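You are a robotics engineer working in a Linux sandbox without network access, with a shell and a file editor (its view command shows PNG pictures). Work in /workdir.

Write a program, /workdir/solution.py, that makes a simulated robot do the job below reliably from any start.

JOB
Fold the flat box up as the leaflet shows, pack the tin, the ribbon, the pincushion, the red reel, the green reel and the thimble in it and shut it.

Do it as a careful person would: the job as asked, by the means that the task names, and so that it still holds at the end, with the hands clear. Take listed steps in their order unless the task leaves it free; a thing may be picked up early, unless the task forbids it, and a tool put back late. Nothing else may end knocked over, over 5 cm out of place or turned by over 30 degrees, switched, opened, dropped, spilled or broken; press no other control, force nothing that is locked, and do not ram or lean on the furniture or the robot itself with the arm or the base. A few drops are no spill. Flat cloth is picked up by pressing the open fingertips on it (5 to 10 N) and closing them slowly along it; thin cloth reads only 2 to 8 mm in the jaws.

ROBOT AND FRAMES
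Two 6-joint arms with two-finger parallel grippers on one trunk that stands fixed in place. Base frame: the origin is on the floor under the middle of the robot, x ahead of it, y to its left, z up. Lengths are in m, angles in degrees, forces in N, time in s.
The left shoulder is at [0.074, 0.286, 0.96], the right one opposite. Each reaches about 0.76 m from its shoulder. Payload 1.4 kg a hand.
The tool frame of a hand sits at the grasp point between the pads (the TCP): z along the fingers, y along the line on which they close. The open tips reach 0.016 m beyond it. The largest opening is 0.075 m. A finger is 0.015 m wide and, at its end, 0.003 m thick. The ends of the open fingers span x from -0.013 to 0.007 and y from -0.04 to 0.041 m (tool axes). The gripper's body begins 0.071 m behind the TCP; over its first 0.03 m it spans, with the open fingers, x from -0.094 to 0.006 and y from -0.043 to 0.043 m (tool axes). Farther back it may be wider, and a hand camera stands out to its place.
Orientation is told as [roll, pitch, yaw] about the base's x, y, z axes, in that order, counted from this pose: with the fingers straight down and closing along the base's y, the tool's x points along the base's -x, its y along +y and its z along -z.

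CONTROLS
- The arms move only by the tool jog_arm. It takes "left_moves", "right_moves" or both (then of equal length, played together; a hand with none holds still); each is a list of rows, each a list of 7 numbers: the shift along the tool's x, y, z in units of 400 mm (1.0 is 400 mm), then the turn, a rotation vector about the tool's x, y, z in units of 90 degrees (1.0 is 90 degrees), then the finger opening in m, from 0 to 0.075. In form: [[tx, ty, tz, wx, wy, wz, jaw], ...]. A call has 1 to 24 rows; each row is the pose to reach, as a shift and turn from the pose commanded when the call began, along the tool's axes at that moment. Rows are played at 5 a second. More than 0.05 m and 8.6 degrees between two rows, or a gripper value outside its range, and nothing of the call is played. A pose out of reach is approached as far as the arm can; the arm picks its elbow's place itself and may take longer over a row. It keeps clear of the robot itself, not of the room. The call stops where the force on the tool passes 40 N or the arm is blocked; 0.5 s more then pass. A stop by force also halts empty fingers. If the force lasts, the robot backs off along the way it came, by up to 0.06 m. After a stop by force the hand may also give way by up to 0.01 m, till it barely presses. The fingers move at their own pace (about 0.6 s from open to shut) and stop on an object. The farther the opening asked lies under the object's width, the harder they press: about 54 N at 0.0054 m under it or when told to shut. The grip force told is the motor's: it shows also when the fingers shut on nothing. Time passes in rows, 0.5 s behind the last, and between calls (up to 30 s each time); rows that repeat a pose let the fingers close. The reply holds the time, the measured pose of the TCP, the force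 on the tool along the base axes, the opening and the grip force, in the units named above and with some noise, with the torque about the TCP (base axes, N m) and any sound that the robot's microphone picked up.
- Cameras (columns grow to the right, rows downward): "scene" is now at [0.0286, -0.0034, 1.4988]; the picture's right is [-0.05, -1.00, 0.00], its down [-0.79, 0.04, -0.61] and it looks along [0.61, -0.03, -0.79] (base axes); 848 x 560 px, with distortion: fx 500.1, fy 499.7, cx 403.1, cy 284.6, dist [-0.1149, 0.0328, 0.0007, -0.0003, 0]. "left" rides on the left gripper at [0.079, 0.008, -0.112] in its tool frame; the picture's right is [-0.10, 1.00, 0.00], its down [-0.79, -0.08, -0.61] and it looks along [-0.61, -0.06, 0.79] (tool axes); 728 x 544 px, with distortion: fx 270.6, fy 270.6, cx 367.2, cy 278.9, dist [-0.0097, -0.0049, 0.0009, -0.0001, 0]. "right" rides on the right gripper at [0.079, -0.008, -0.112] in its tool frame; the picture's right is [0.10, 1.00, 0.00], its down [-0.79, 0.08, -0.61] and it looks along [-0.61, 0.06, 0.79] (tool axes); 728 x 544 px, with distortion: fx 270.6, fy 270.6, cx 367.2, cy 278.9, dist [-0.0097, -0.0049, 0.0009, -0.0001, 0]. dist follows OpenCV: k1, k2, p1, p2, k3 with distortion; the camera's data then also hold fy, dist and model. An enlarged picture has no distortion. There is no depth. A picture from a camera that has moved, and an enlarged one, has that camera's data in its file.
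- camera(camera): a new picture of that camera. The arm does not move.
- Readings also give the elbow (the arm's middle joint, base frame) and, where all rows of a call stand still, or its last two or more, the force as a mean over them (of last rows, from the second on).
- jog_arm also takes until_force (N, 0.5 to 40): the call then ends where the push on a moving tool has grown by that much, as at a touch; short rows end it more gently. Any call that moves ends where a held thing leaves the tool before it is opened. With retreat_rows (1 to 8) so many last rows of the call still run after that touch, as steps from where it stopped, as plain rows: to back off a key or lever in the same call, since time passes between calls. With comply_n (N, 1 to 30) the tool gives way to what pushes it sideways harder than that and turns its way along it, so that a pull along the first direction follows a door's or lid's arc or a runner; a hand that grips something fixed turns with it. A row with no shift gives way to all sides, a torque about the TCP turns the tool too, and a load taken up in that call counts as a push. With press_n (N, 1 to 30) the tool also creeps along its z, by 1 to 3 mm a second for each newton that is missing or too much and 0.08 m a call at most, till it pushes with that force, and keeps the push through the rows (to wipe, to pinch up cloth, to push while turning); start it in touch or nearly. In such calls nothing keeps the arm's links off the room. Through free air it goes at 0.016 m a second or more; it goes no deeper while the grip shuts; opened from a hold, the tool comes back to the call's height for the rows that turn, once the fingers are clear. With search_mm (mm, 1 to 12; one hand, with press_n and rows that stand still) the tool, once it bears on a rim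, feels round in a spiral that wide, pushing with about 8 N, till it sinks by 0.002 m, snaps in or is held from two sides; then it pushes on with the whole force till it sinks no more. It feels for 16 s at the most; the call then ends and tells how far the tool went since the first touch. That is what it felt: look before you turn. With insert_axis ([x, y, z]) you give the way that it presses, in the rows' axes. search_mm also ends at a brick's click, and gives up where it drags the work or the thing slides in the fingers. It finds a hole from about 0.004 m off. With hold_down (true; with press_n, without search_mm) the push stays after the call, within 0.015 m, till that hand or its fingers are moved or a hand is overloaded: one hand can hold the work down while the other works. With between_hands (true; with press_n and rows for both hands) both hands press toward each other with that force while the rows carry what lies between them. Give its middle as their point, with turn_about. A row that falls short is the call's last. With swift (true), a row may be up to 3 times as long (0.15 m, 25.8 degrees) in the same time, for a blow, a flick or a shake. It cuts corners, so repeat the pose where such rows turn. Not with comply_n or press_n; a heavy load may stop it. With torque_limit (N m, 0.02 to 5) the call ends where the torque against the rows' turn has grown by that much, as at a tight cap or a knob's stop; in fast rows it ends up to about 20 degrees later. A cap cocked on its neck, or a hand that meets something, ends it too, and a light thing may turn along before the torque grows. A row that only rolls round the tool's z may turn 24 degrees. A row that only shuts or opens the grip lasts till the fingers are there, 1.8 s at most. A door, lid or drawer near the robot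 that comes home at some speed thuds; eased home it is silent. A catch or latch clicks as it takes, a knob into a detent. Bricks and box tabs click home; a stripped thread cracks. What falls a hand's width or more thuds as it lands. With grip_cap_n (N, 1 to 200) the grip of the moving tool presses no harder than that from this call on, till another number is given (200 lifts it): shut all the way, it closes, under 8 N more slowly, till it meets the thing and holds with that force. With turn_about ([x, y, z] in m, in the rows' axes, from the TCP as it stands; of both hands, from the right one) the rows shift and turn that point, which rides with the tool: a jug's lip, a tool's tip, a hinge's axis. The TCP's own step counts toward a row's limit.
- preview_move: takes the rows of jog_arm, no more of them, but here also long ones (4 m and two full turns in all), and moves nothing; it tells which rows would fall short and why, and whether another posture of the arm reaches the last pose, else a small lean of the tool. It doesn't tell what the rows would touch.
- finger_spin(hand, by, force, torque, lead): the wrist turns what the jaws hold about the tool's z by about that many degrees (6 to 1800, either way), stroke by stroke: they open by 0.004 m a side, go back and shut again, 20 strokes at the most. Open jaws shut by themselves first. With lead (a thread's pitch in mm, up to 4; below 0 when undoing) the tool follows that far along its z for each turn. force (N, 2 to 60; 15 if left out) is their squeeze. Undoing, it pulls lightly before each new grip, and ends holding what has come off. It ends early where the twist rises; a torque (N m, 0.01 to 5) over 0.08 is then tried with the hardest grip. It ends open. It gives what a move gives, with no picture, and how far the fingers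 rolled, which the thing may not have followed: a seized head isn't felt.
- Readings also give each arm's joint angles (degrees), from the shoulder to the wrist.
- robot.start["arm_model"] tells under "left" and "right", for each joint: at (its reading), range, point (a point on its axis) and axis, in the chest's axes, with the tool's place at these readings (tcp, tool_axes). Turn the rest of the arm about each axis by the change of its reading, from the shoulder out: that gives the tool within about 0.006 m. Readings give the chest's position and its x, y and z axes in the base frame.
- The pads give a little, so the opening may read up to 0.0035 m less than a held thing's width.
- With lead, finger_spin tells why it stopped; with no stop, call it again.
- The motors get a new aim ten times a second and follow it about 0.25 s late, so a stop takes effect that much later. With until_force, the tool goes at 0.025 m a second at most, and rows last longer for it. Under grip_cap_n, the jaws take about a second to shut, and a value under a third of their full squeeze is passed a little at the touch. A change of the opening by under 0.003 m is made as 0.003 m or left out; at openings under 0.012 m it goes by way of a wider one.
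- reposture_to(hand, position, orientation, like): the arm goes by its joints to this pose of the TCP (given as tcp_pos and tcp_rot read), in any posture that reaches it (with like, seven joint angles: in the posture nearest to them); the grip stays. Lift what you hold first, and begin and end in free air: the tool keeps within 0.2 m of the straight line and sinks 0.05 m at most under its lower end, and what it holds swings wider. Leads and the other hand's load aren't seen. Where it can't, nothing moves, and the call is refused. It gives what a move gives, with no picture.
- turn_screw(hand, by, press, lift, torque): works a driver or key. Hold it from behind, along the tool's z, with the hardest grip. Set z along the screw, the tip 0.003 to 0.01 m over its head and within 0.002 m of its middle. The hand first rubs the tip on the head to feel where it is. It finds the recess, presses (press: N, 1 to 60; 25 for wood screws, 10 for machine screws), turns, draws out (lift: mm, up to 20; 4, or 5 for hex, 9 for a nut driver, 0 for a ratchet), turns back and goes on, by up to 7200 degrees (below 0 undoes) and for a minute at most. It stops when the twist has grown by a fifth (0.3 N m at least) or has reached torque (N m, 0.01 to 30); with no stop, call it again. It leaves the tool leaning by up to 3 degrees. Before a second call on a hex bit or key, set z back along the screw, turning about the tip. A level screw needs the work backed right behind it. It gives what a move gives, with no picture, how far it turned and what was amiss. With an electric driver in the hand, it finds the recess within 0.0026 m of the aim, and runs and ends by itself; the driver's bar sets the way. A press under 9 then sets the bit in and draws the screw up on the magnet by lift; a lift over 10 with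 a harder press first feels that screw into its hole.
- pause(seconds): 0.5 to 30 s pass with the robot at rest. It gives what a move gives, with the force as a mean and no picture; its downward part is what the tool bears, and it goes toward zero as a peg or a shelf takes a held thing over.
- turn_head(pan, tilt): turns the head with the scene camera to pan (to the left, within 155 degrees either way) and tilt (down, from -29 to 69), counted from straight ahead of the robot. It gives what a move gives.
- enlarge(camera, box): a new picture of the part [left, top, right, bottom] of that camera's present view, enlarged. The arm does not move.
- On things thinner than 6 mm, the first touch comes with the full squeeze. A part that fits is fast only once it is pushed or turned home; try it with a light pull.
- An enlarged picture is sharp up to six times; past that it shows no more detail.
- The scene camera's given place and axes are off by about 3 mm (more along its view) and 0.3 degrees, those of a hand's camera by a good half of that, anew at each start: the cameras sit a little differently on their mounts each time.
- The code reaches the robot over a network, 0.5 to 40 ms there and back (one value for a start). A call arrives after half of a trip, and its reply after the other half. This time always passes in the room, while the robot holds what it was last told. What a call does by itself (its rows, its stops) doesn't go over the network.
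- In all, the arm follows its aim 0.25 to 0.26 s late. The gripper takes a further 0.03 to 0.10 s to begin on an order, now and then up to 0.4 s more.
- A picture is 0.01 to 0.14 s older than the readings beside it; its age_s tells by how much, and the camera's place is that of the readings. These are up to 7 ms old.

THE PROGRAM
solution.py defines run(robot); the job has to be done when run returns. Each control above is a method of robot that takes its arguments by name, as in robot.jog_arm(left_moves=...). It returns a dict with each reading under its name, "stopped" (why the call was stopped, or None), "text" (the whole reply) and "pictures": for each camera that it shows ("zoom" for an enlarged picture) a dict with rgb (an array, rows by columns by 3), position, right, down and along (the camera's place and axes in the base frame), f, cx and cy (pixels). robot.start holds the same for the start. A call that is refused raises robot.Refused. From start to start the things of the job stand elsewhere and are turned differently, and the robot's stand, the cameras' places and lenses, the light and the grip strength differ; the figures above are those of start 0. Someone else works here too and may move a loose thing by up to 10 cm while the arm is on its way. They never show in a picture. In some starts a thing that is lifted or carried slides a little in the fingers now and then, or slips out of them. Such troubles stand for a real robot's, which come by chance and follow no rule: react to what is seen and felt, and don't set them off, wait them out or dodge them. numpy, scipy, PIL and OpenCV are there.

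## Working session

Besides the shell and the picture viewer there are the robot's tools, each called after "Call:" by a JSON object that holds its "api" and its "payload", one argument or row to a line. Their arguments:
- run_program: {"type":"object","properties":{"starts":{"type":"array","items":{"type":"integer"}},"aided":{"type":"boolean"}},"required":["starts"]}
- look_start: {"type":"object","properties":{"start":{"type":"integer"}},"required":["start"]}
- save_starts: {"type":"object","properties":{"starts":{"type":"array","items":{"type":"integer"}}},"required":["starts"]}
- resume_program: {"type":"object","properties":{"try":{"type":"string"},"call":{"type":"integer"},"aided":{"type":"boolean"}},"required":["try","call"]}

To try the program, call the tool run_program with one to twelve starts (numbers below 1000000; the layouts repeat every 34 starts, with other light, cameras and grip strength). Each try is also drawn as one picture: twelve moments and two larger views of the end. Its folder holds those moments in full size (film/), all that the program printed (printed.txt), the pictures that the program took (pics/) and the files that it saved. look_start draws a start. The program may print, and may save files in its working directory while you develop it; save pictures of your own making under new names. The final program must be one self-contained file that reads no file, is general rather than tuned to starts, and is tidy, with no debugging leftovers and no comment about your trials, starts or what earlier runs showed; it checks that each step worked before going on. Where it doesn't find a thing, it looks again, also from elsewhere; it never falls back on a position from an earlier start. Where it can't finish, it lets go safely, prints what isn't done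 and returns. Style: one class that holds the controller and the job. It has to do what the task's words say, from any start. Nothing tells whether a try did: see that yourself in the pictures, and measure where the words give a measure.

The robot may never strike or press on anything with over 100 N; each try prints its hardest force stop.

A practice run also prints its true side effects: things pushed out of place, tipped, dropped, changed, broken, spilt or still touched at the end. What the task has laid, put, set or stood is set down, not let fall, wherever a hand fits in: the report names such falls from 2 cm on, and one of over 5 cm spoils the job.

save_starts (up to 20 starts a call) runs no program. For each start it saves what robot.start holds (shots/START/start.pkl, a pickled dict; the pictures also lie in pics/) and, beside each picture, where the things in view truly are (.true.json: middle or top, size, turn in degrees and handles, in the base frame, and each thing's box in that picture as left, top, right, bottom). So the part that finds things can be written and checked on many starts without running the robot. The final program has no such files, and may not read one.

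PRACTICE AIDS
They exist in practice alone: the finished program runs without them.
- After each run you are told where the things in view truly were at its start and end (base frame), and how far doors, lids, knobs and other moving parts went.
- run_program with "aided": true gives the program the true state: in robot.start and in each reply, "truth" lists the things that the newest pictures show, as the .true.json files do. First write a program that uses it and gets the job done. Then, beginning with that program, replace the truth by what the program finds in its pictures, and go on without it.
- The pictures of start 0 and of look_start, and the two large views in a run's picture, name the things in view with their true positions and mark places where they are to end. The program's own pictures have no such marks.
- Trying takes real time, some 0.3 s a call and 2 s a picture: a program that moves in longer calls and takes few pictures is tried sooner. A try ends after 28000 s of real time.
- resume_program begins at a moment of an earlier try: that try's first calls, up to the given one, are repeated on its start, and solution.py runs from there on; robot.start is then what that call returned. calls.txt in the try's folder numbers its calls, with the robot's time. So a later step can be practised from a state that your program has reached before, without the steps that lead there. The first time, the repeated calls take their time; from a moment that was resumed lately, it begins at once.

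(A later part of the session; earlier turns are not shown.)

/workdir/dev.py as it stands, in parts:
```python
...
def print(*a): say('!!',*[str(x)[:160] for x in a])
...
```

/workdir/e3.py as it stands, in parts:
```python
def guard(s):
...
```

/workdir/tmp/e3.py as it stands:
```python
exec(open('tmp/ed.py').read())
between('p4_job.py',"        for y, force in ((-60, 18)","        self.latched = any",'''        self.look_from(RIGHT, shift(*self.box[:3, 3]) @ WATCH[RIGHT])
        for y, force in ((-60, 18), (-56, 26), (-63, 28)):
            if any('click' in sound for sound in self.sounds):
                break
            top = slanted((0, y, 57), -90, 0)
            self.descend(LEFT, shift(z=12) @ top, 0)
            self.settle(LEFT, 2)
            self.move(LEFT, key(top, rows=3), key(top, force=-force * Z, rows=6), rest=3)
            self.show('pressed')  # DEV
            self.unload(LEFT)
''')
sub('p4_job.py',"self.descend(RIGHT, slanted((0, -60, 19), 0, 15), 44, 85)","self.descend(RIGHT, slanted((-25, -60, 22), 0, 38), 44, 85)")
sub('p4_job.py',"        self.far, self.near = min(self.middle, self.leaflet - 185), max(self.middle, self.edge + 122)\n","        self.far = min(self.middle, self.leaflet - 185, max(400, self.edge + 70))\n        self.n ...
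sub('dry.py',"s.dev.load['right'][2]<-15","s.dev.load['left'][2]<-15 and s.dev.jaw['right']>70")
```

```bash
cd /workdir && cat p5_pack.py; cat dev.py; cat mk.py; cat fin.py; cat dry.py; cat e3.py
```

```text
    # ---------------------------------------------------------------- the things

    def find_things(self):
        """Looks for the things not yet packed from the head, and for those it misses also from the right hand."""
        self.park(RIGHT)
        view, middle = self.close_up((190, -330, TABLE), (830, 200, TABLE + 30)), np.array([510, -70, TABLE])
        found = {name: self.spot(view, name, middle, 330) for name in THINGS if name not in self.packed}
        for lookout in LOOKOUTS:
            if all(place is not None for place in found.values()):
                break
            self.look_from(RIGHT, lookout)
            view = self.look(RIGHT)
            found = {name: self.spot(view, name, middle + 70 * Y, 420) if place is None else place
                     for name, place in found.items()}
        self.places = {name: place for name, place in found.items() if place is not None}

    def others(self, name):
        """All things but this one, each with its place in the base frame."""
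        places = {**self.places, **{other: apply(self.box, place) for other, place in self.packed.items()}}
        return [(THINGS[other], place) for other, place in places.items() if other != name]

    def in_tray(self, point):
        return np.all(np.abs(apply(inverse(self.box), point)[:2]) < (SIDE - 5, BACK - 8))

    def clearance(self, target, jaw, name):
        """How far the right hand at this pose of the base frame stays from the box, the table, the robot's
        mount and all things but the named one."""
        balls = hand_balls(jaw)
        centres, radii = apply(target, balls[:, :3]), balls[:, 3]
        card = np.vstack([apply(frame, SLABS[other][0]) for other, frame in self.panels().items()])
        gaps = [np.linalg.norm(centres[:, None] - card, axis=2).min(1), np.where(balls[:, 2] < -30, centres[:, 2] - TABLE, 99),
                np.hypot(np.maximum(centres[:, 0] - MOUNT[0], 0), np.maximum(np.abs(centres[:, 2] - MOUNT[1]) - 10, 0)) - 26]
        for item, place in self.others(name):
            x, y, z = (centres - place).T
            gaps.append(np.hypot(np.maximum(np.hypot(x, y) - item.radius, 0), np.maximum(z - item.height, 0)))
        return (np.min(gaps, axis=0) - radii).min()

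    def approach(self, name, place, slants):
        """How the right hand best gets round the thing at this place: its pose (base frame), opening and slant."""
        item, options = THINGS[name], []
        away = (place - self.chain[RIGHT]['points'][0])[:2]
        radial = np.degrees(np.arctan2(away[1], away[0]))
        for lean, side, short in slants:
            tip = place + Z * max(item.grasp + side / 2, ramp(lean, 45, 0, 50, 8, 55, 17, 58, 26))
            for heading in radial + np.arange(-120, 121, 10) if tip[2] - place[2] < item.height - 2 else ():
                target = slanted(tip - short * level(heading), heading, lean) @ turn(X, side)
                poses = [target, off_mount(shift(z=50) @ target), *[off_mount(target @ shift(z=z)) for z in (-50, -25)]]
                if all(self.posture(RIGHT, frame)[1] < 3 for frame in poses[:2]):
                    for jaw in (min(OPEN, 2 * item.radius + 30), 2 * item.radius + 16):
                        room = min(self.clearance(frame, jaw, name) for frame in poses)
                        cost = 2 * short + side + abs(heading - radial) / 40 + abs(lean - 30) / 4 - jaw / 5
                        options.append((min(room, 10) + min(room, 3) * 3 - cost, SimpleNamespace(
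                            pose=target, jaw=jaw, slant=(lean, side, 0), ahead=level(heading), short=short, room=room)))
        if not options:
            raise Failed(f'the {name} is out of reach')
        return max(options, key=lambda option: option[0])[1]

    def pick(self, name, count):
        """Takes the thing up; tells the fingers' slant and their height on it."""
        if name not in self.places:
            raise Failed(f'the {name} is not to be seen')
        place, item = self.places[name], THINGS[name]
        way = self.approach(name, place, SLANTS)
        self.travel(RIGHT, self.over(inverse(self.box) @ way.pose @ shift(z=-50), 0), way.jaw, 80)
        seen = self.spot(self.look(RIGHT), name, place, 130)
        error = ZERO if seen is None else seen - place
        if np.linalg.norm(error) > 30:
            raise Failed(f'the {name} has been moved')
        error = error + way.ahead * (2, 2, 7, -3)[count % 4]
        for short in range(-way.short, 30):
            target = inverse(self.box) @ shift(*error - short * way.ahead) @ way.pose
            if self.reaches(RIGHT, target):
                break
        self.move(RIGHT, *[key(self.over(target @ shift(z=z), 0), rows=2) for z in (-50, -25)], key(target, rows=4), rest=4)
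        self.settle(RIGHT, 4)
        width = self.grip(RIGHT, 0, 18)
        self.show('picked', RIGHT)  # DEV
        if not (2 * item.radius - 5 - max(0, way.short + short) if count < 3 else item.radius) < width < 2 * item.radius + 6:
            raise Failed(f'the fingers hold {width:.0f} mm instead of the {name}')
        grip = self.where(RIGHT)
        self.held = name, self.box @ grip
        self.rise(RIGHT, 68 if self.in_tray(place) else 40)
        return way.slant, grip[2, 3]

    def set_down(self, name, target):
        """Lowers the held thing to the pose, lets go and backs out."""
        self.move(RIGHT, key(shift(z=6) @ target, rows=5), key(target, force=-2.5 * Z, rows=4), rest=3)
        self.show('set', RIGHT)  # DEV
        width = self.width(RIGHT)
        if width < THINGS[name].radius:
            raise Slipped(f'the {name} has slipped')
        self.held = None
        self.move(RIGHT, key(target, rows=2))
        self.grip(RIGHT, width + 8)
        self.move(RIGHT, key(self.over(self.aim(RIGHT) @ shift(z=-25), 8)))
        self.rise(RIGHT, 40)

    def put_back(self):
        """Returns a thing that is still held to where it was taken."""
        (name, origin), self.held = self.held, None
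        if self.grip(RIGHT, 0, 18) > THINGS[name].radius:
            self.travel(RIGHT, shift(z=35) @ inverse(self.box) @ origin, height=75)
            self.set_down(name, inverse(self.box) @ origin)

    def free_place(self, name, cells, near, enough):
        """Of these points of the base frame, the one nearest to near that is far enough from the other things."""
        if not len(cells):
            raise Failed(f'there is no room for the {name}')
        gaps = np.min([np.linalg.norm((cells - place)[:, :2], axis=1) - item.radius - THINGS[name].radius
                       for item, place in self.others(name)] + [np.full(len(cells), enough)], axis=0)
        return np.r_[cells[(gaps * 12 - np.linalg.norm(cells - near, axis=1)).argmax(), :2], self.box[2, 3]]

    def shift_thing(self, name, slant, height, allowed):
        """Sets the held thing down at a free place of the table where the right hand works with ease."""
        cells = self.cells[self.room > 45]
        distance = np.linalg.norm((cells - self.chain[RIGHT]['points'][0])[:, :2], axis=1)
        place = self.free_place(name, cells[(cells[:, 0] > 300) & (distance < 590) & allowed(cells)], self.places[name], 50)
        target = inverse(self.box) @ self.approach(name, place, [slant]).pose
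        target[2, 3] = height
        self.travel(RIGHT, shift(z=40) @ target, height=0)
        self.set_down(name, target)

    def clear_of_work(self, points, margin=0):
        """Whether things at these points are out of the way of the blank and of the hands that fold it."""
        x, y = points[..., 0], points[..., 1]
        goal = shift(self.far, self.tray_y, self.box[2, 3])
        card = np.vstack([apply(blend(self.box, goal, share), SLABS[name][0][::8]) for name in PANELS for share in (0, 0.3, 0.6, 1)])
        beside = y + margin < np.where((x > self.far - 190 - margin) & (x < self.near + 170 + margin), self.lid_y - 146, 0)
        return beside & (np.linalg.norm(points[..., None, :] - card, axis=-1).min(-1) > 42 + margin)

    def make_room(self):
        def in_the_way():
            return [name for name, place in self.places.items() if not self.clear_of_work(place)]

        def action(count):
            name = min(in_the_way(), key=lambda name: self.places[name][0])
            tries[name] += 1
            self.shift_thing(name, *self.pick(name, tries[name]), lambda points: self.clear_of_work(points, 18))
        tries = dict.fromkeys(THINGS, -1)
        self.find_things()
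        self.attempt('making room', lambda: not in_the_way(), action, self.find_things, 12)

    def slot(self, name):
        """The thing's place in the box, or the nearest one that the others leave free."""
        item, cells = THINGS[name], grid(ZERO, 60, 2).reshape(-1, 3)
        cells = cells[np.all(np.abs(cells[:, :2] - (0, 4)) <= np.subtract((66, 50), item.radius), axis=1)]
        return apply(inverse(self.box), self.free_place(name, apply(self.box, cells), apply(self.box, item.slot), 5))

    def stow(self, name, count):
        """Puts the thing in its slot; one that the hand only just reaches is first brought nearer."""
        slot, fallen = self.slot(name), name in self.places and self.in_tray(self.places[name])
        if fallen and (count > 3 or self.approach(name, self.places[name], SLANTS).room < -4):
            self.packed[name] = apply(inverse(self.box), self.places[name])
            return
        slant, height = self.pick(name, count)
        target = slanted(slot + Z * (height + CARD * (not fallen)), THINGS[name].heading, slant[0] if fallen else min(slant[0], 30))
        if fallen:
            self.travel(RIGHT, shift(z=36) @ target, height=height + 68)
        elif slant in SLANTS[:2]:
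            self.travel(RIGHT, shift(y=-150 - slot[1], z=38) @ target, height=0)
            self.glance(RIGHT)
            self.crossed.add(name)
            self.move(RIGHT, *[key(shift(y=y, z=z) @ target) for y, z in ((-120 - slot[1], 68), (0, 66), (0, 36))], rest=3)
        else:
            return self.shift_thing(name, slant, height, lambda points: points[:, 1] < self.lid_y - 150)
        self.settle(RIGHT, 3)
        self.set_down(name, target)
        self.packed[name] = slot

    def pack(self):
        def action(count):
            self.bring(self.middle, self.lid_y, 2.5)
            self.stow(name, count)

        def check():
            self.park(RIGHT)
            self.survey((), {})
            self.find_things()
            for fallen in self.crossed - set(self.places) - set(self.packed):
                self.packed[fallen] = THINGS[fallen].slot
        self.bring(self.middle, self.lid_y)
        self.park(LEFT)
        check()
        for name in THINGS:
            self.attempt(f'packing the {name}', lambda: name in self.packed, action, check, 8)

    # ---------------------------------------------------------------- the job

    def steps(self):
        ears = [(across, lengthwise) for lengthwise in (1, -1) for across in (-1, 1)]
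        return [('finding the blank', self.get_bearings), ('making room', self.make_room),
                ('placing the blank', lambda: self.bring(self.far, self.tray_y)),
                ('the far side', lambda: self.fold_side(1)), ('the near side', lambda: self.fold_side(-1)),
                ('the ears', lambda: [self.fold_ear(*ear) for ear in ears]), ('the front wall', self.fold_front),
                ('the far wing', lambda: self.fold_wing(1)), ('the near wing', lambda: self.fold_wing(-1)),
                ('the flap', self.fold_flap), ('the back wall', self.fold_back),
                ('packing', self.pack), ('shutting', self.shut)]

    def work(self):
        """Does the steps in their order, and ends with both hands clear whatever came of them."""
        steps = self.steps()
        try:
            while steps:
                steps[0][1]()
                del steps[0]
        except Failed as trouble:
            print(f'{trouble}. Not done: {", ".join(name for name, _ in steps)}.')
            self.let_go()
        for hand in HANDS:
            try:
                self.park(hand, 170)
            except Failed as trouble:
                print(f'parking: {trouble}')
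        if not steps:
            print('The box is folded, packed and shut.')


def run(robot):
    BoxPacker(robot).work()


import pickle, base64, time, zlib, builtins, traceback, copy
np.set_printoptions(precision=1, suppress=True, linewidth=200, legacy='1.25')
TRACE=[];OUT=[]
def say(*a): OUT.append(' '.join(map(str,a)))
def print(*a): say('!!',*[str(x)[:160] for x in a])
NAMES={'right side':'far side','left side':'near side','back wall':'back','front wall':'front','wall top':'top','inner wall':'inner','lid':'lid','lid flap':'flap','right lid wing':'far wing','left lid wing':'near wing'}
NAMES.update({f'{a} {e} ear':f'{b} {e} ear' for a,b in(('right','far'),('left','near')) for e in('back','front')})
def short(n): return ''.join(w[0] for w in n.split()) if ' ' in n else n[:3]
def conv(b,S):
    if len(b)==len(DOUBT): return b.copy(),S.copy()
    i=np.r_[18:30,0:18,42:len(DOUBT)];B=np.zeros(len(DOUBT));B[i]=b;C=np.eye(len(DOUBT))*1e-4;C[np.ix_(i,i)]=S;return B,C
class Dev(BoxPacker):
    def __init__(s, robot):
        s.log=[];s.ckpt={};s.count=0;s.truth={};s.tally=[]
        if SAVED:
            s.__dict__.update(pickle.loads(zlib.decompress(base64.b64decode(SAVED))));s.robot=robot;s.state.update(robot.start);s.tally=[]
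            b,s.spread=conv(s.belief,s.spread);s.adopt(b)
        else:
            BoxPacker.__init__(s, robot)
    def call(s, name, **k):
        t0=s.state['clock'];r=BoxPacker.call(s, name, **k);s.count+=1
        if name=='jog_arm' and not r.get('stopped') and 0<s.state['clock']-t0<len(k.get('left_moves') or k['right_moves'])*.2+.3: OUT.append('   SHORT %d %s'%(s.count,r['text'][:700].replace('\n',' | ')))
        if r.get('heard'): say('   heard',r['heard'],s.count)
        if r.get('stopped'): say('   stopped',r['stopped'],s.count)
        if name in('jog_arm','pause') and 'left' in s.goal and 'right' in s.goal:
            TRACE.append('%d %s '%(s.count,name[0])+' '.join(s.hand(h)+' q'+str(np.degrees(s.joints(h)).round().astype(int)).replace('  ',' ') for h in HANDS if h+'_moves' in k)+(' STOP' if r['stopped'] else ''))
        if r.get('pictures') and name in('camera','enlarge'):
            s.truth.update({t['name'].replace('flat box ',''):dict(t,count=s.count) for t in r.get('truth') or []})
            s.log.append(dict(pic={a:b for a,b in list(r['pictures'].values())[0].items() if a!='rgb'},cam=k['camera'],truth=r.get('truth'),count=s.count,belief=s.belief.copy(),spread=s.spread.copy(),tints=dict(s.tints),state={a:b for a,b in s.state.items() if a not in('pictures','truth','text','arm_model')}))
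        return r
    def restate(s,h):
        if 'left' in s.goal and 'right' in s.goal: say('   restate',s.hand(h))
        BoxPacker.restate(s,h)
    def mark(s, name):
        d={k:v for k,v in s.__dict__.items() if k not in('robot','log','ckpt')};d['state']={a:b for a,b in s.state.items() if a not in('pictures','truth','text')};d['sounds']=[]
        if 'overview' in d: o=d['overview']=copy.copy(s.overview);o.tint=o.evidence=o.contrast=o.debug=None;o.rgb=0*o.rgb
        s.ckpt[name]=(s.count,zlib.compress(pickle.dumps(d)));say('#',name,s.count,'t%.0f'%s.state['clock']);s.step=name
    def true(s,since): return {NAMES[n]:t['now'] for n,t in s.truth.items() if 'now' in t and t['count']>since}
    def off(s,since):
        t=s.truth.get('flat box')
        return np.r_[apply(inverse(s.box),np.multiply(t['centre'],1000)),(t['yaw']-s.belief[PLACE][3]+180)%360-180,t['tilt']] if t and t['count']>since else None
    def hand(s,h):
        return '%s(%.0f,%.0f,%.1f) e(%.0f,%.0f,%.0f) w%.1f f(%.0f,%.0f,%.0f)'%(h[0],*s.where(h)[:3,3],*(s.where(h)-s.aim(h))[:3,3],s.width(h),*s.state[h+'_contact_force'])
    def show(s, tag, cam=LEFT):
        n=s.count
        if cam and SHOW: s.call('camera',camera=cam)
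        o=s.off(n);say('  ',s.count,tag,*[s.hand(h) for h in([cam] if cam else HANDS)],*['%s=%.0f'%(short(k),v) for k,v in s.true(n).items() if abs(v-s.angles[k])>4],'' if o is None else 'box(%.0f,%.0f,%.0f y%.0f t%.0f)'%tuple(o))
    def survey(s,hands,ranges):
        n=s.count;v=BoxPacker.survey(s,hands,ranges);s.log[-1]['survey']=(len(v),ranges);T=s.true(n);o=s.off(n)
        bad=[k for k in T if abs(T[k]-s.angles[k])>12]
        say(' ',s.count,'S (%.0f,%.0f,%.1f)'%tuple(s.belief[PLACE][[0,1,3]]),'' if o is None else 'off(%.0f,%.0f,%.0f y%.1f)'%tuple(o[:4]),*['%s=%.0f/%.0f%s'%(short(k),a,T.get(k,np.nan),'??'*(k in bad)) for k,a in s.angles.items() if k in ranges or abs(a-T.get(k,a))>4],'c',[s.conflicts(x) for x in v])
        if bad: s.tally.append('?'+','.join(map(short,bad)))
        if HELP:
            for k in bad: s.expect({k:T[k]},3)
        return v
    def glance(s,hand):
        n=s.count;b=s.belief[PLACE].copy();w=s.where(hand)[:3,3];BoxPacker.glance(s,hand);o=s.off(n);s.log[-1]['glance']=1
        say(' ',s.count,'g',hand[0],s.where(hand)[:3,3]-w,'' if o is None else 'off(%.0f,%.0f,%.0f y%.1f)'%tuple(o[:4]))
    def find_things(s):
        n=s.count;BoxPacker.find_things(s)
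        say(' ',s.count,'things',*['%s%s'%(k[:3],None if k not in s.places else s.places[k][:2].round().astype(int) if k not in s.truth else (s.places[k]-np.multiply(s.truth[k]['centre'],1000))[:2].round().astype(int)) for k in THINGS if k not in s.packed],*['in:%s%s'%(k[:3],(turn(Z,-s.truth['flat box']['yaw'])[:3,:3]@np.subtract(s.truth[k]['centre'],s.truth['flat box']['centre'])*1000).round().astype(int)) for k in list(s.packed)[-1:] if k in s.truth and 'flat box' in s.truth])
    def approach(s,name,place,slants):
        w=BoxPacker.approach(s,name,place,slants);say('   way',name,place[:2].round(),w.slant,w.short,'jaw',w.jaw,'room %.0f'%w.room,'head %.0f'%np.degrees(np.arctan2(w.ahead[1],w.ahead[0])));return w
    def spot(s,view,name,centre,reach):
        p=BoxPacker.spot(s,view,name,centre,reach)
        if reach==130: say('   seen',None if p is None else (p-centre)[:2])
        return p
    def attempt(s,task,done,action,check,tries=5):
        def act(c):
            say(' >',task,c,s.count)
            if c>(task.startswith('plac') or task.endswith(('side','wing','flap'))): s.tally.append(short(task.split(' the ')[-1])+str(c))
            if c>=MOST+4*task.startswith(('plac','mak')): raise KeyboardInterrupt(task)
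            action(c)
        BoxPacker.attempt(s,task,done,act,check,tries)
    def get_bearings(s):
        BoxPacker.get_bearings(s);say('  edge %.0f leaflet %.0f far %.0f near %.0f'%(s.edge,s.leaflet,s.far,s.near),s.belief[12:30],s.off(0))
KEYS='bear room place far near ears front fw nw flap back pack shut'.split()
def run(robot):
    d=Dev(robot);t=time.time();end='done'
    try:
        go=START is None
        for name,step in (STEPS(d) if STEPS else zip(KEYS,[b for a,b in d.steps()])):
            go=go or name==START
            if go:
                d.mark(name)
                if name==STOP: break
                step()
        else: d.mark('end');[d.park(h,170) for h in HANDS];d.call('pause',seconds=30);d.show('late',SCENE and RIGHT)
    except (Failed,KeyboardInterrupt) as e: end='FAILED '+str(e)[:120];say(end)
    except Exception: end=traceback.format_exc()[-700:];say(end)
    finally:
        open('dev.txt','w').write('\n'.join(OUT)+'\n');pickle.dump(TRACE,open('trace.pkl','wb'));pickle.dump(d.log,open('log.pkl','wb'));pickle.dump(d.ckpt,open('ckpt.pkl','wb'))
    builtins.print(d.step,end,*d.tally,'|',sum(o.startswith('!!') for o in OUT),'troubles, %d calls %.0f s'%(d.count,time.time()-t))
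STEPS=None
# mk.py [run[:start] step [startstep]] [stop=name] [exp=file] [help=0] [show=0] [most=n]: builds solution.py; with run+step it embeds that checkpoint
import sys,glob,pickle,base64
a=[x for x in sys.argv[1:] if '=' not in x];o=dict(x.split('=') for x in sys.argv[1:] if '=' in x);saved=start=None
if a:
    r,_,n=a[0].partition(':');d=sorted(glob.glob(f'runs/{int(r):03d}_start{n or "*"}'))[0]
    n,b=pickle.load(open(d+'/ckpt.pkl','rb'))[a[1]];saved=base64.b64encode(b).decode();start=a[2] if len(a)>2 else a[1];print('resume',d[5:],n)
src=''.join(open(f).read() for f in('p1_head.py','p1b_pic.py','p2_arm.py','p3_see.py','p4_job.py','p5_pack.py','dev.py')+((o['exp']+'.py',) if 'exp' in o else ()))
open('solution.py','w').write(src+f'\nSAVED={saved!r}\nSTART={start!r}\nSTOP={o.get("stop")!r}\nHELP={o.get("help",1)}\nSHOW={o.get("show",1)}\nMOST={o.get("most",99)}\n')
# builds the final solution.py
src=''.join(open(f).read() for f in('p1_head.py','p1b_pic.py','p2_arm.py','p3_see.py','p4_job.py','p5_pack.py'))
src=''.join(l for l in src.splitlines(True) if not l.rstrip().endswith('# DEV'))
import re
src=re.sub(r'\n{4,}','\n\n\n',src)
open('solution.py','w').write(src);compile(src,'s','exec');print(len(src.splitlines()),'lines')
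# kinematic mock: dry.py [start] [far=..] [near=..] [-v] [-q] [@call]; reports limits, hand-hand and plate clearances per step (needs a build without checkpoint)
import pickle,sys,json,numpy as np,cv2,copy
G={};exec(open('solution.py').read(),G);globals().update({k:G[k] for k in('pose','rotation','rotation_vector','Rotation','inverse','apply','TIP','DOWN','HANDS','shift','turn','Z','PLACE','ANGLES','CREASES','THINGS','SLABS','SCENE')})
G.update(SAVED=None,START=None,SHOW=0,MOST=2)
ROWS=[int(a[1:]) for a in sys.argv if a[0]=='@'];O=dict(a.split('=') for a in sys.argv if '=' in a);N=([int(a) for a in sys.argv[1:] if a.isdigit()]+[19])[0];G['STOP']=O.get('stop',G['STOP'])
def links(K,h,q):
    c=K.chain[h];T=np.eye(4);P=[];A=[]
    for p,a,d in zip(c['points'],c['axes'],q-c['zero']):
        P.append(apply(T,p));A.append(T[:3,:3]@a);R=rotation(a*d);T=T@pose(p-R@p,R)
    return T@c['tip']@inverse(TIP),P,A
def spheres(K,h,q,jaw):
    T,P,A=links(K,h,q);L=[]
    for s in(-1,1):
        L+=[(-3,s*(jaw/2+2),8,6),(-8,s*(jaw/2+4),-8,10),(-8,s*(jaw/2+7),-30,13),(-32,s*(jaw/2+7),-32,13)]+[(x,s*(jaw/2+12),-58,14) for x in(-8,-30,-52,-74)]
    L+=[(x,y,-84,16) for x in(-10,-44,-78) for y in(-29,0,29)]+[(-44,0,z,31) for z in(-105,-130,-155)]+[(90,0,-122,18),(55,0,-127,8),(20,0,-127,8)]
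    L=np.array(L);C2=[P[4],P[4]-A[4]*40,P[3]]+[P[3]+(P[2]-P[3])*f for f in(.2,.4,.6,.8,1)]
    return np.vstack([apply(T,L[:,:3]),C2]),np.r_[L[:,3],[32,34]+[36]*6]
def ST():
    f=sys._getframe();o=[]
    while f: o.append(f.f_code.co_name);f=f.f_back
    o=o[o.index('play')+1:];return '<'.join([x for x in o if x not in('move','<lambda>','run','<module>','travel','attempt','act','action')][:2])
LIM=dict(cmd=24,cplate=30,hands=20,low=10,leaf=15,item=5,card=6)
class Width(float):
    def __new__(c,v=.003): return float.__new__(c,v)
    def __mul__(s,o): return Width(float(s)*o)
    def __lt__(s,o): return o>20 and sys._getframe(1).f_code.co_name=='pick' or o>40 or 'set_down' not in sys._getframe(1).f_code.co_name
    def __gt__(s,o): return True
class Mock:
    class Refused(Exception):pass
    def __init__(s,n):
        s.start=pickle.load(open(f'shots/{n}/start.pkl','rb'));s.K=G['BoxPacker'](s);s.pics=s.start['pictures']
        s.st=dict(s.start);s.q={h:s.K.joints(h) for h in HANDS};s.jaw={h:75 for h in HANDS};s.m={};s.name=''
        s.T={t['name']:t for t in json.load(open(f'shots/{n}/pics/000_scene.true.json'))['things']}
    def sense(s,h):
        q=s.dev.goal[h];T=links(s.K,h,q)[0];s.st[h+'_tcp_pos']=(T[:3,3]/1000).tolist();s.st[h+'_tcp_rot']=Rotation.from_matrix(T[:3,:3]@DOWN).as_euler('xyz',degrees=True).tolist();s.st[h+'_joint angles']=np.insert(np.degrees(q),2,0).tolist()
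    def note(s,k,v,h=''):
        if round(v)<s.m.get(k,(999,))[0]: s.m[k]=(round(v),s.dev.count+1,h,ST())
    def rows(s,plans):
        d=s.dev;keep={k:copy.deepcopy(getattr(d,k)) for k in('lead','goal','strain','load')}
        card=np.vstack([apply(F,SLABS[n][0][::2]) for n,F in d.panels().items()]);card=card[card[:,2]>748]
        for i in range(max(map(len,plans.values()))):
            for h,p in plans.items(): s.q[h],s.jaw[h],ld=p[min(i,len(p)-1)];d.commands(h,s.q[h],ld)
            C={h:d.goal[h]+d.strain[h]+d.lead[h] if h in d.goal else s.q[h] for h in HANDS}
            (a,r),(b,_),(a1,_),(b1,_)=[spheres(s.K,h,Q[h],s.jaw[h]) for Q in(s.q,C) for h in HANDS]
            gap=lambda a,b:np.linalg.norm(a[:,None]-b,axis=2)-r[:,None]-r
            if d.count+1 in ROWS: print(i+1,[(round(g.min()),np.unravel_index(g.argmin(),g.shape)) for g in(gap(a,b),gap(a1,b1))],[np.degrees(s.q[h]).round() for h in plans])
            s.note('cmd',gap(a1,b1).min());s.note('hands',gap(a,b).min())
            for h,c,c1 in(('left',a,a1),('right',b,b1)):
                if h not in plans: continue
                g=np.hypot(np.maximum(c1[:,0]-160,0),np.maximum(np.abs(c1[:,2]-885)-10,0))-r;s.note('cplate',g.min(),h[0]+str(g.argmin())+str(c1[g.argmin()].round().astype(int)));k=np.r_[4:8,12:len(r)]
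                s.note('low',(c[k,2]-r[k]).min()-740,h[0])
                if hasattr(d,'leaflet'): s.note('leaf',(d.leaflet+(c[:,2]-740)*.25-c[:,0]-r)[(c[:,2]<1010)&(c[:,1]>0)&(c[:,1]<450)].min(initial=999),h[0])
                if len(card): s.note('card',(np.linalg.norm(c[16:,None]-card,axis=2)-r[16:,None]).min(),h[0])
                if s.name not in('room','pack'):
                    for n,p in d.places.items(): s.note('item',(np.hypot(np.maximum(np.hypot(*(c-p).T[:2])-THINGS[n].radius,0),np.maximum(c[:,2]-740-THINGS[n].height,0))-r).min(),h[0]+n[:3])
        d.__dict__.update(keep)
    def jog_arm(s,**k):
        s.st['clock']+=9
        for h in HANDS:
            if h+'_moves' in k: s.sense(h);s.st[h+'_grip_width']=s.dev.jaw[h]/1000 or Width()
        return dict(s.st,text='',stopped=None,heard='click' if s.name=='front' and s.dev.load['left'][2]<-15 and s.dev.angles['front']>80 else None)
    def __getattr__(s,n): return lambda **k:dict(s.st,text='')
M=Mock(N);B=G['BoxPacker']
class D(G['Dev']):
    def __init__(s,r): super().__init__(r);M.dev=s
    def play(s,plans,**k):
        if '-f' not in sys.argv: M.rows(plans)
        B.play(s,plans,**k)
    def mark(s,name):
        bad=['%s %d@%d%s:%s'%(k,*v) for k,v in M.m.items() if v[0]<LIM[k]]
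        if M.m and (bad or '-q' not in sys.argv): print('  %-6s'%M.name,*['%s %d'%(k,v[0]) for k,v in M.m.items() if v[0]>=LIM[k] and v[0]<60 and '-q' not in sys.argv],'!!'*bool(bad),*bad)
        M.m={};M.name=s.step=name
    def set(s,n,a): s.expect({n:a},1)
    def look(s,c): return s.view(c,M.pics[c])
    def fit(s,*a): pass
    def glance(s,h): pass
    def conflicts(s,v): return 0
    def search(s,*a): t=M.T['flat box'];s.belief[PLACE]=t['centre'][0]*1000,t['centre'][1]*1000,740,t['yaw'];s.adopt(s.belief)
    def measure_table(s):
        B.measure_table(s);s.leaflet=float(O.get('leaflet',620));s.edge=float(O.get('edge',200));s.room=np.maximum(s.room,60*((s.cells[...,1]>-200)&(s.cells[...,1]<100)&(s.cells[...,0]>s.edge+45)))
    def survey(s,hands,ranges):
        for n in ranges:
            a=s.angles[n]
            if n.endswith(('side','wing','flap')) and 'lid' not in ranges: s.set(n,20 if a<9 else 66 if n=='flap' else 92)
    def find_things(s):
        s.park('right')
        for n in THINGS: s.places.setdefault(n,np.r_[np.multiply(M.T[n]['centre'][:2],1000),740])
    def spot(s,*a): return None
    def free_place(s,name,*a): s.next=B.free_place(s,name,*a);G['say']('  move',name,s.places[name].round(),s.next);return s.next
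    def shift_thing(s,name,*a): B.shift_thing(s,name,*a);s.places[name]=s.next
    def press_points(s,m): p=B.press_points(s,m);G['say']('  press',p[:,:2].round().tolist());return p
    def assume(s,p): B.assume(s,shift(float(O.get('jx',0)),float(O.get('jy',0)))@p@turn(Z,float(O.get('jr',0))));G['say']('  at',s.belief[PLACE].round())
    def show(s,*a): pass
G['Dev']=D;G['pickle']=type('P',(),dict(dump=staticmethod(lambda *a:None)));G['open']=lambda *a:open('/dev/null','w')
G['run'](M)
for o in dict.fromkeys(G['OUT']):
    if '-v' in sys.argv and 'heard' not in o or o.startswith('!!'): print(o)
def guard(s):
    for h in HANDS: s.relax(h)
    for h in HANDS: s.park(h)
    R=[]
    for h,ys,os in((RIGHT,(-170,40,160),[(0,0,0),(0,15,0),(0,28,0),(0,38,0),(0,50,0),(45,30,0),(90,30,0),(75,46,-30),(90,45,50),(88,40,-70),(30,10,0),(60,10,-60)]),(LEFT,(290,180),[(0,6,0),(0,30,0),(-90,25,0),(-90,0,0),(90,0,0),(-90,47,-90)])):
        for y in ys:
            s.look_from(h,slanted((400,y,860),0 if y<0 or h==LEFT else 40,25))
            for z in(760,830):
                for o in os:
                    P=[slanted((x,y,z),*o) for x in np.arange(390,160,-10)];Q=[s.posture(h,p) for p in P];k=[i for i,q in enumerate(Q) if q[1]<.5]
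                    if not k: continue
                    Q=[Q[i][0] for i in k];T=[s.forward(h,q)[0]@inverse(TIP) for q in Q]
                    rows=[np.r_[t[:3,3]/400,rotation_vector(t[:3,:3])/(np.pi/2),.03].tolist() for t in [inverse(s.sent[h])@t for t in T]]
                    R.append((h,y,z,o,Q,s.call('preview_move',**{h+'_moves':rows})['text']))
        s.park(h)
    pickle.dump((s.chain,R),open('guard.pkl','wb'))
STEPS=lambda d:[('g',lambda:guard(d)),('x',None)]
```

```bash
cd /workdir && python3 - <<'E'
import pickle,numpy as np,re
chain,R=pickle.load(open('runs/067_start4/guard.pkl','rb'))
print(len(R))
seen=set()
for h,y,z,o,Q,t in R:
    k=re.sub(r'[-\d.]+','#',t)[:300]
    if k not in seen:
        seen.add(k);print(h,y,z,o,len(Q),t[:700]);print()
    if len(seen)>7: break
E
```

```text
94
right -170 760 (0, 0, 0) 23 right hand would fall short: row 23 (row 23: the arm would meet the robot's body; short by 0.006 m and 0.0 degrees; no clear posture reaches the last pose from here; it does with the tool turned by [0.0, 15.0, 0.0] degrees about the base axes)

right -170 760 (0, 15, 0) 23 right hand would fall short: row 11, 12, 13, 14, 15, 16, 17, 18, 19, 20, 21, 22, 23 (row 11: the arm would meet the robot's body; short by 0.005 m and 0.0 degrees; no clear posture reaches the last pose from here)

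right -170 760 (0, 28, 0) 23 right hand would fall short: row 9, 10, 11, 12, 13, 14, 15, 16, 17, 18, 19, 20, 21, 22, 23 (row 9: the arm would meet the robot's body; short by 0.011 m and 0.0 degrees; no clear posture reaches the last pose from here)

right -170 760 (0, 38, 0) 23 right hand would fall short: row 8, 9, 10, 11, 12, 13, 14, 15, 16, 17, 18, 19, 20, 21, 22, 23 (row 8: the arm would meet the robot's body; short by 0.011 m and 0.0 degrees; no clear posture reaches the last pose from here)

right -170 760 (0, 50, 0) 15 right hand would fall short: row 9, 10, 11, 12, 13, 14, 15 (row 9: the arm would meet the robot's body; short by 0.008 m and 0.0 degrees; no clear posture reaches the last pose from here)

right -170 760 (45, 30, 0) 17 right hand would fall short: row 13, 14, 15, 16, 17 (row 13: the arm would meet the robot's body; short by 0.007 m and 0.0 degrees; no clear posture reaches the last pose from here; it does with the tool turned by [-21.0, 21.0, 0.0] degrees about the base axes)

right -170 760 (90, 30, 0) 22 right hand would fall short: row 18, 19, 20, 21, 22 (row 18: the arm would meet the robot's body; short by 0.008 m and 0.0 degrees; no clear posture reaches the last pose from here)

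right -170 760 (90, 45, 50) 23 right hand would fall short: row 16, 17, 18, 19, 20, 21, 22, 23 (row 16: the arm would meet the robot's body; short by 0.004 m and 0.0 degrees; no clear posture reaches the last pose from here)
```

```bash
cd /workdir; cat tmp/ed.py; cat tmp/all.sh; nproc
```

```text
def sub(f,a,b):
    s=open(f).read();assert s.count(a)==1,(f,a,s.count(a));open(f,'w').write(s.replace(a,b))
def between(f,a,b,new):
    s=open(f).read();i=s.index(a);j=s.index(b,i);open(f,'w').write(s[:i]+new+s[j:])
for p in "0 333 760" "1 243 660" "2 243 660" "3 243 660" "4 135 533" "5 198 620" "6 248 660" "7 203 620" "8 193 600" "9 208 620" "10 203 610" "11 238 650" "12 203 635" "13 288 700" "14 198 620" "15 243 660" "16 238 660" "17 203 620" "18 243 660" "19 243 660"; do echo $p; done | xargs -P2 -L1 sh -c 'python3 dry.py $0 edge=$1 leaflet=$2 -q -v > tmp/dry$0.txt 2>&1'
for n in $(seq 0 19); do grep -E '!!|FAILED|Error|room -|room [0-2] |miss [3-9]' tmp/dry$n.txt | grep -vE 'shut   !! card -[0-9]+@[0-9]+l[:a-z_<]*$|!! cplate 2[5-9]@[^ ]* [^ ]* *[^ ]* *[^ ]*$' | cut -c1-170 | sed "s/^/$n /"; done
2
```

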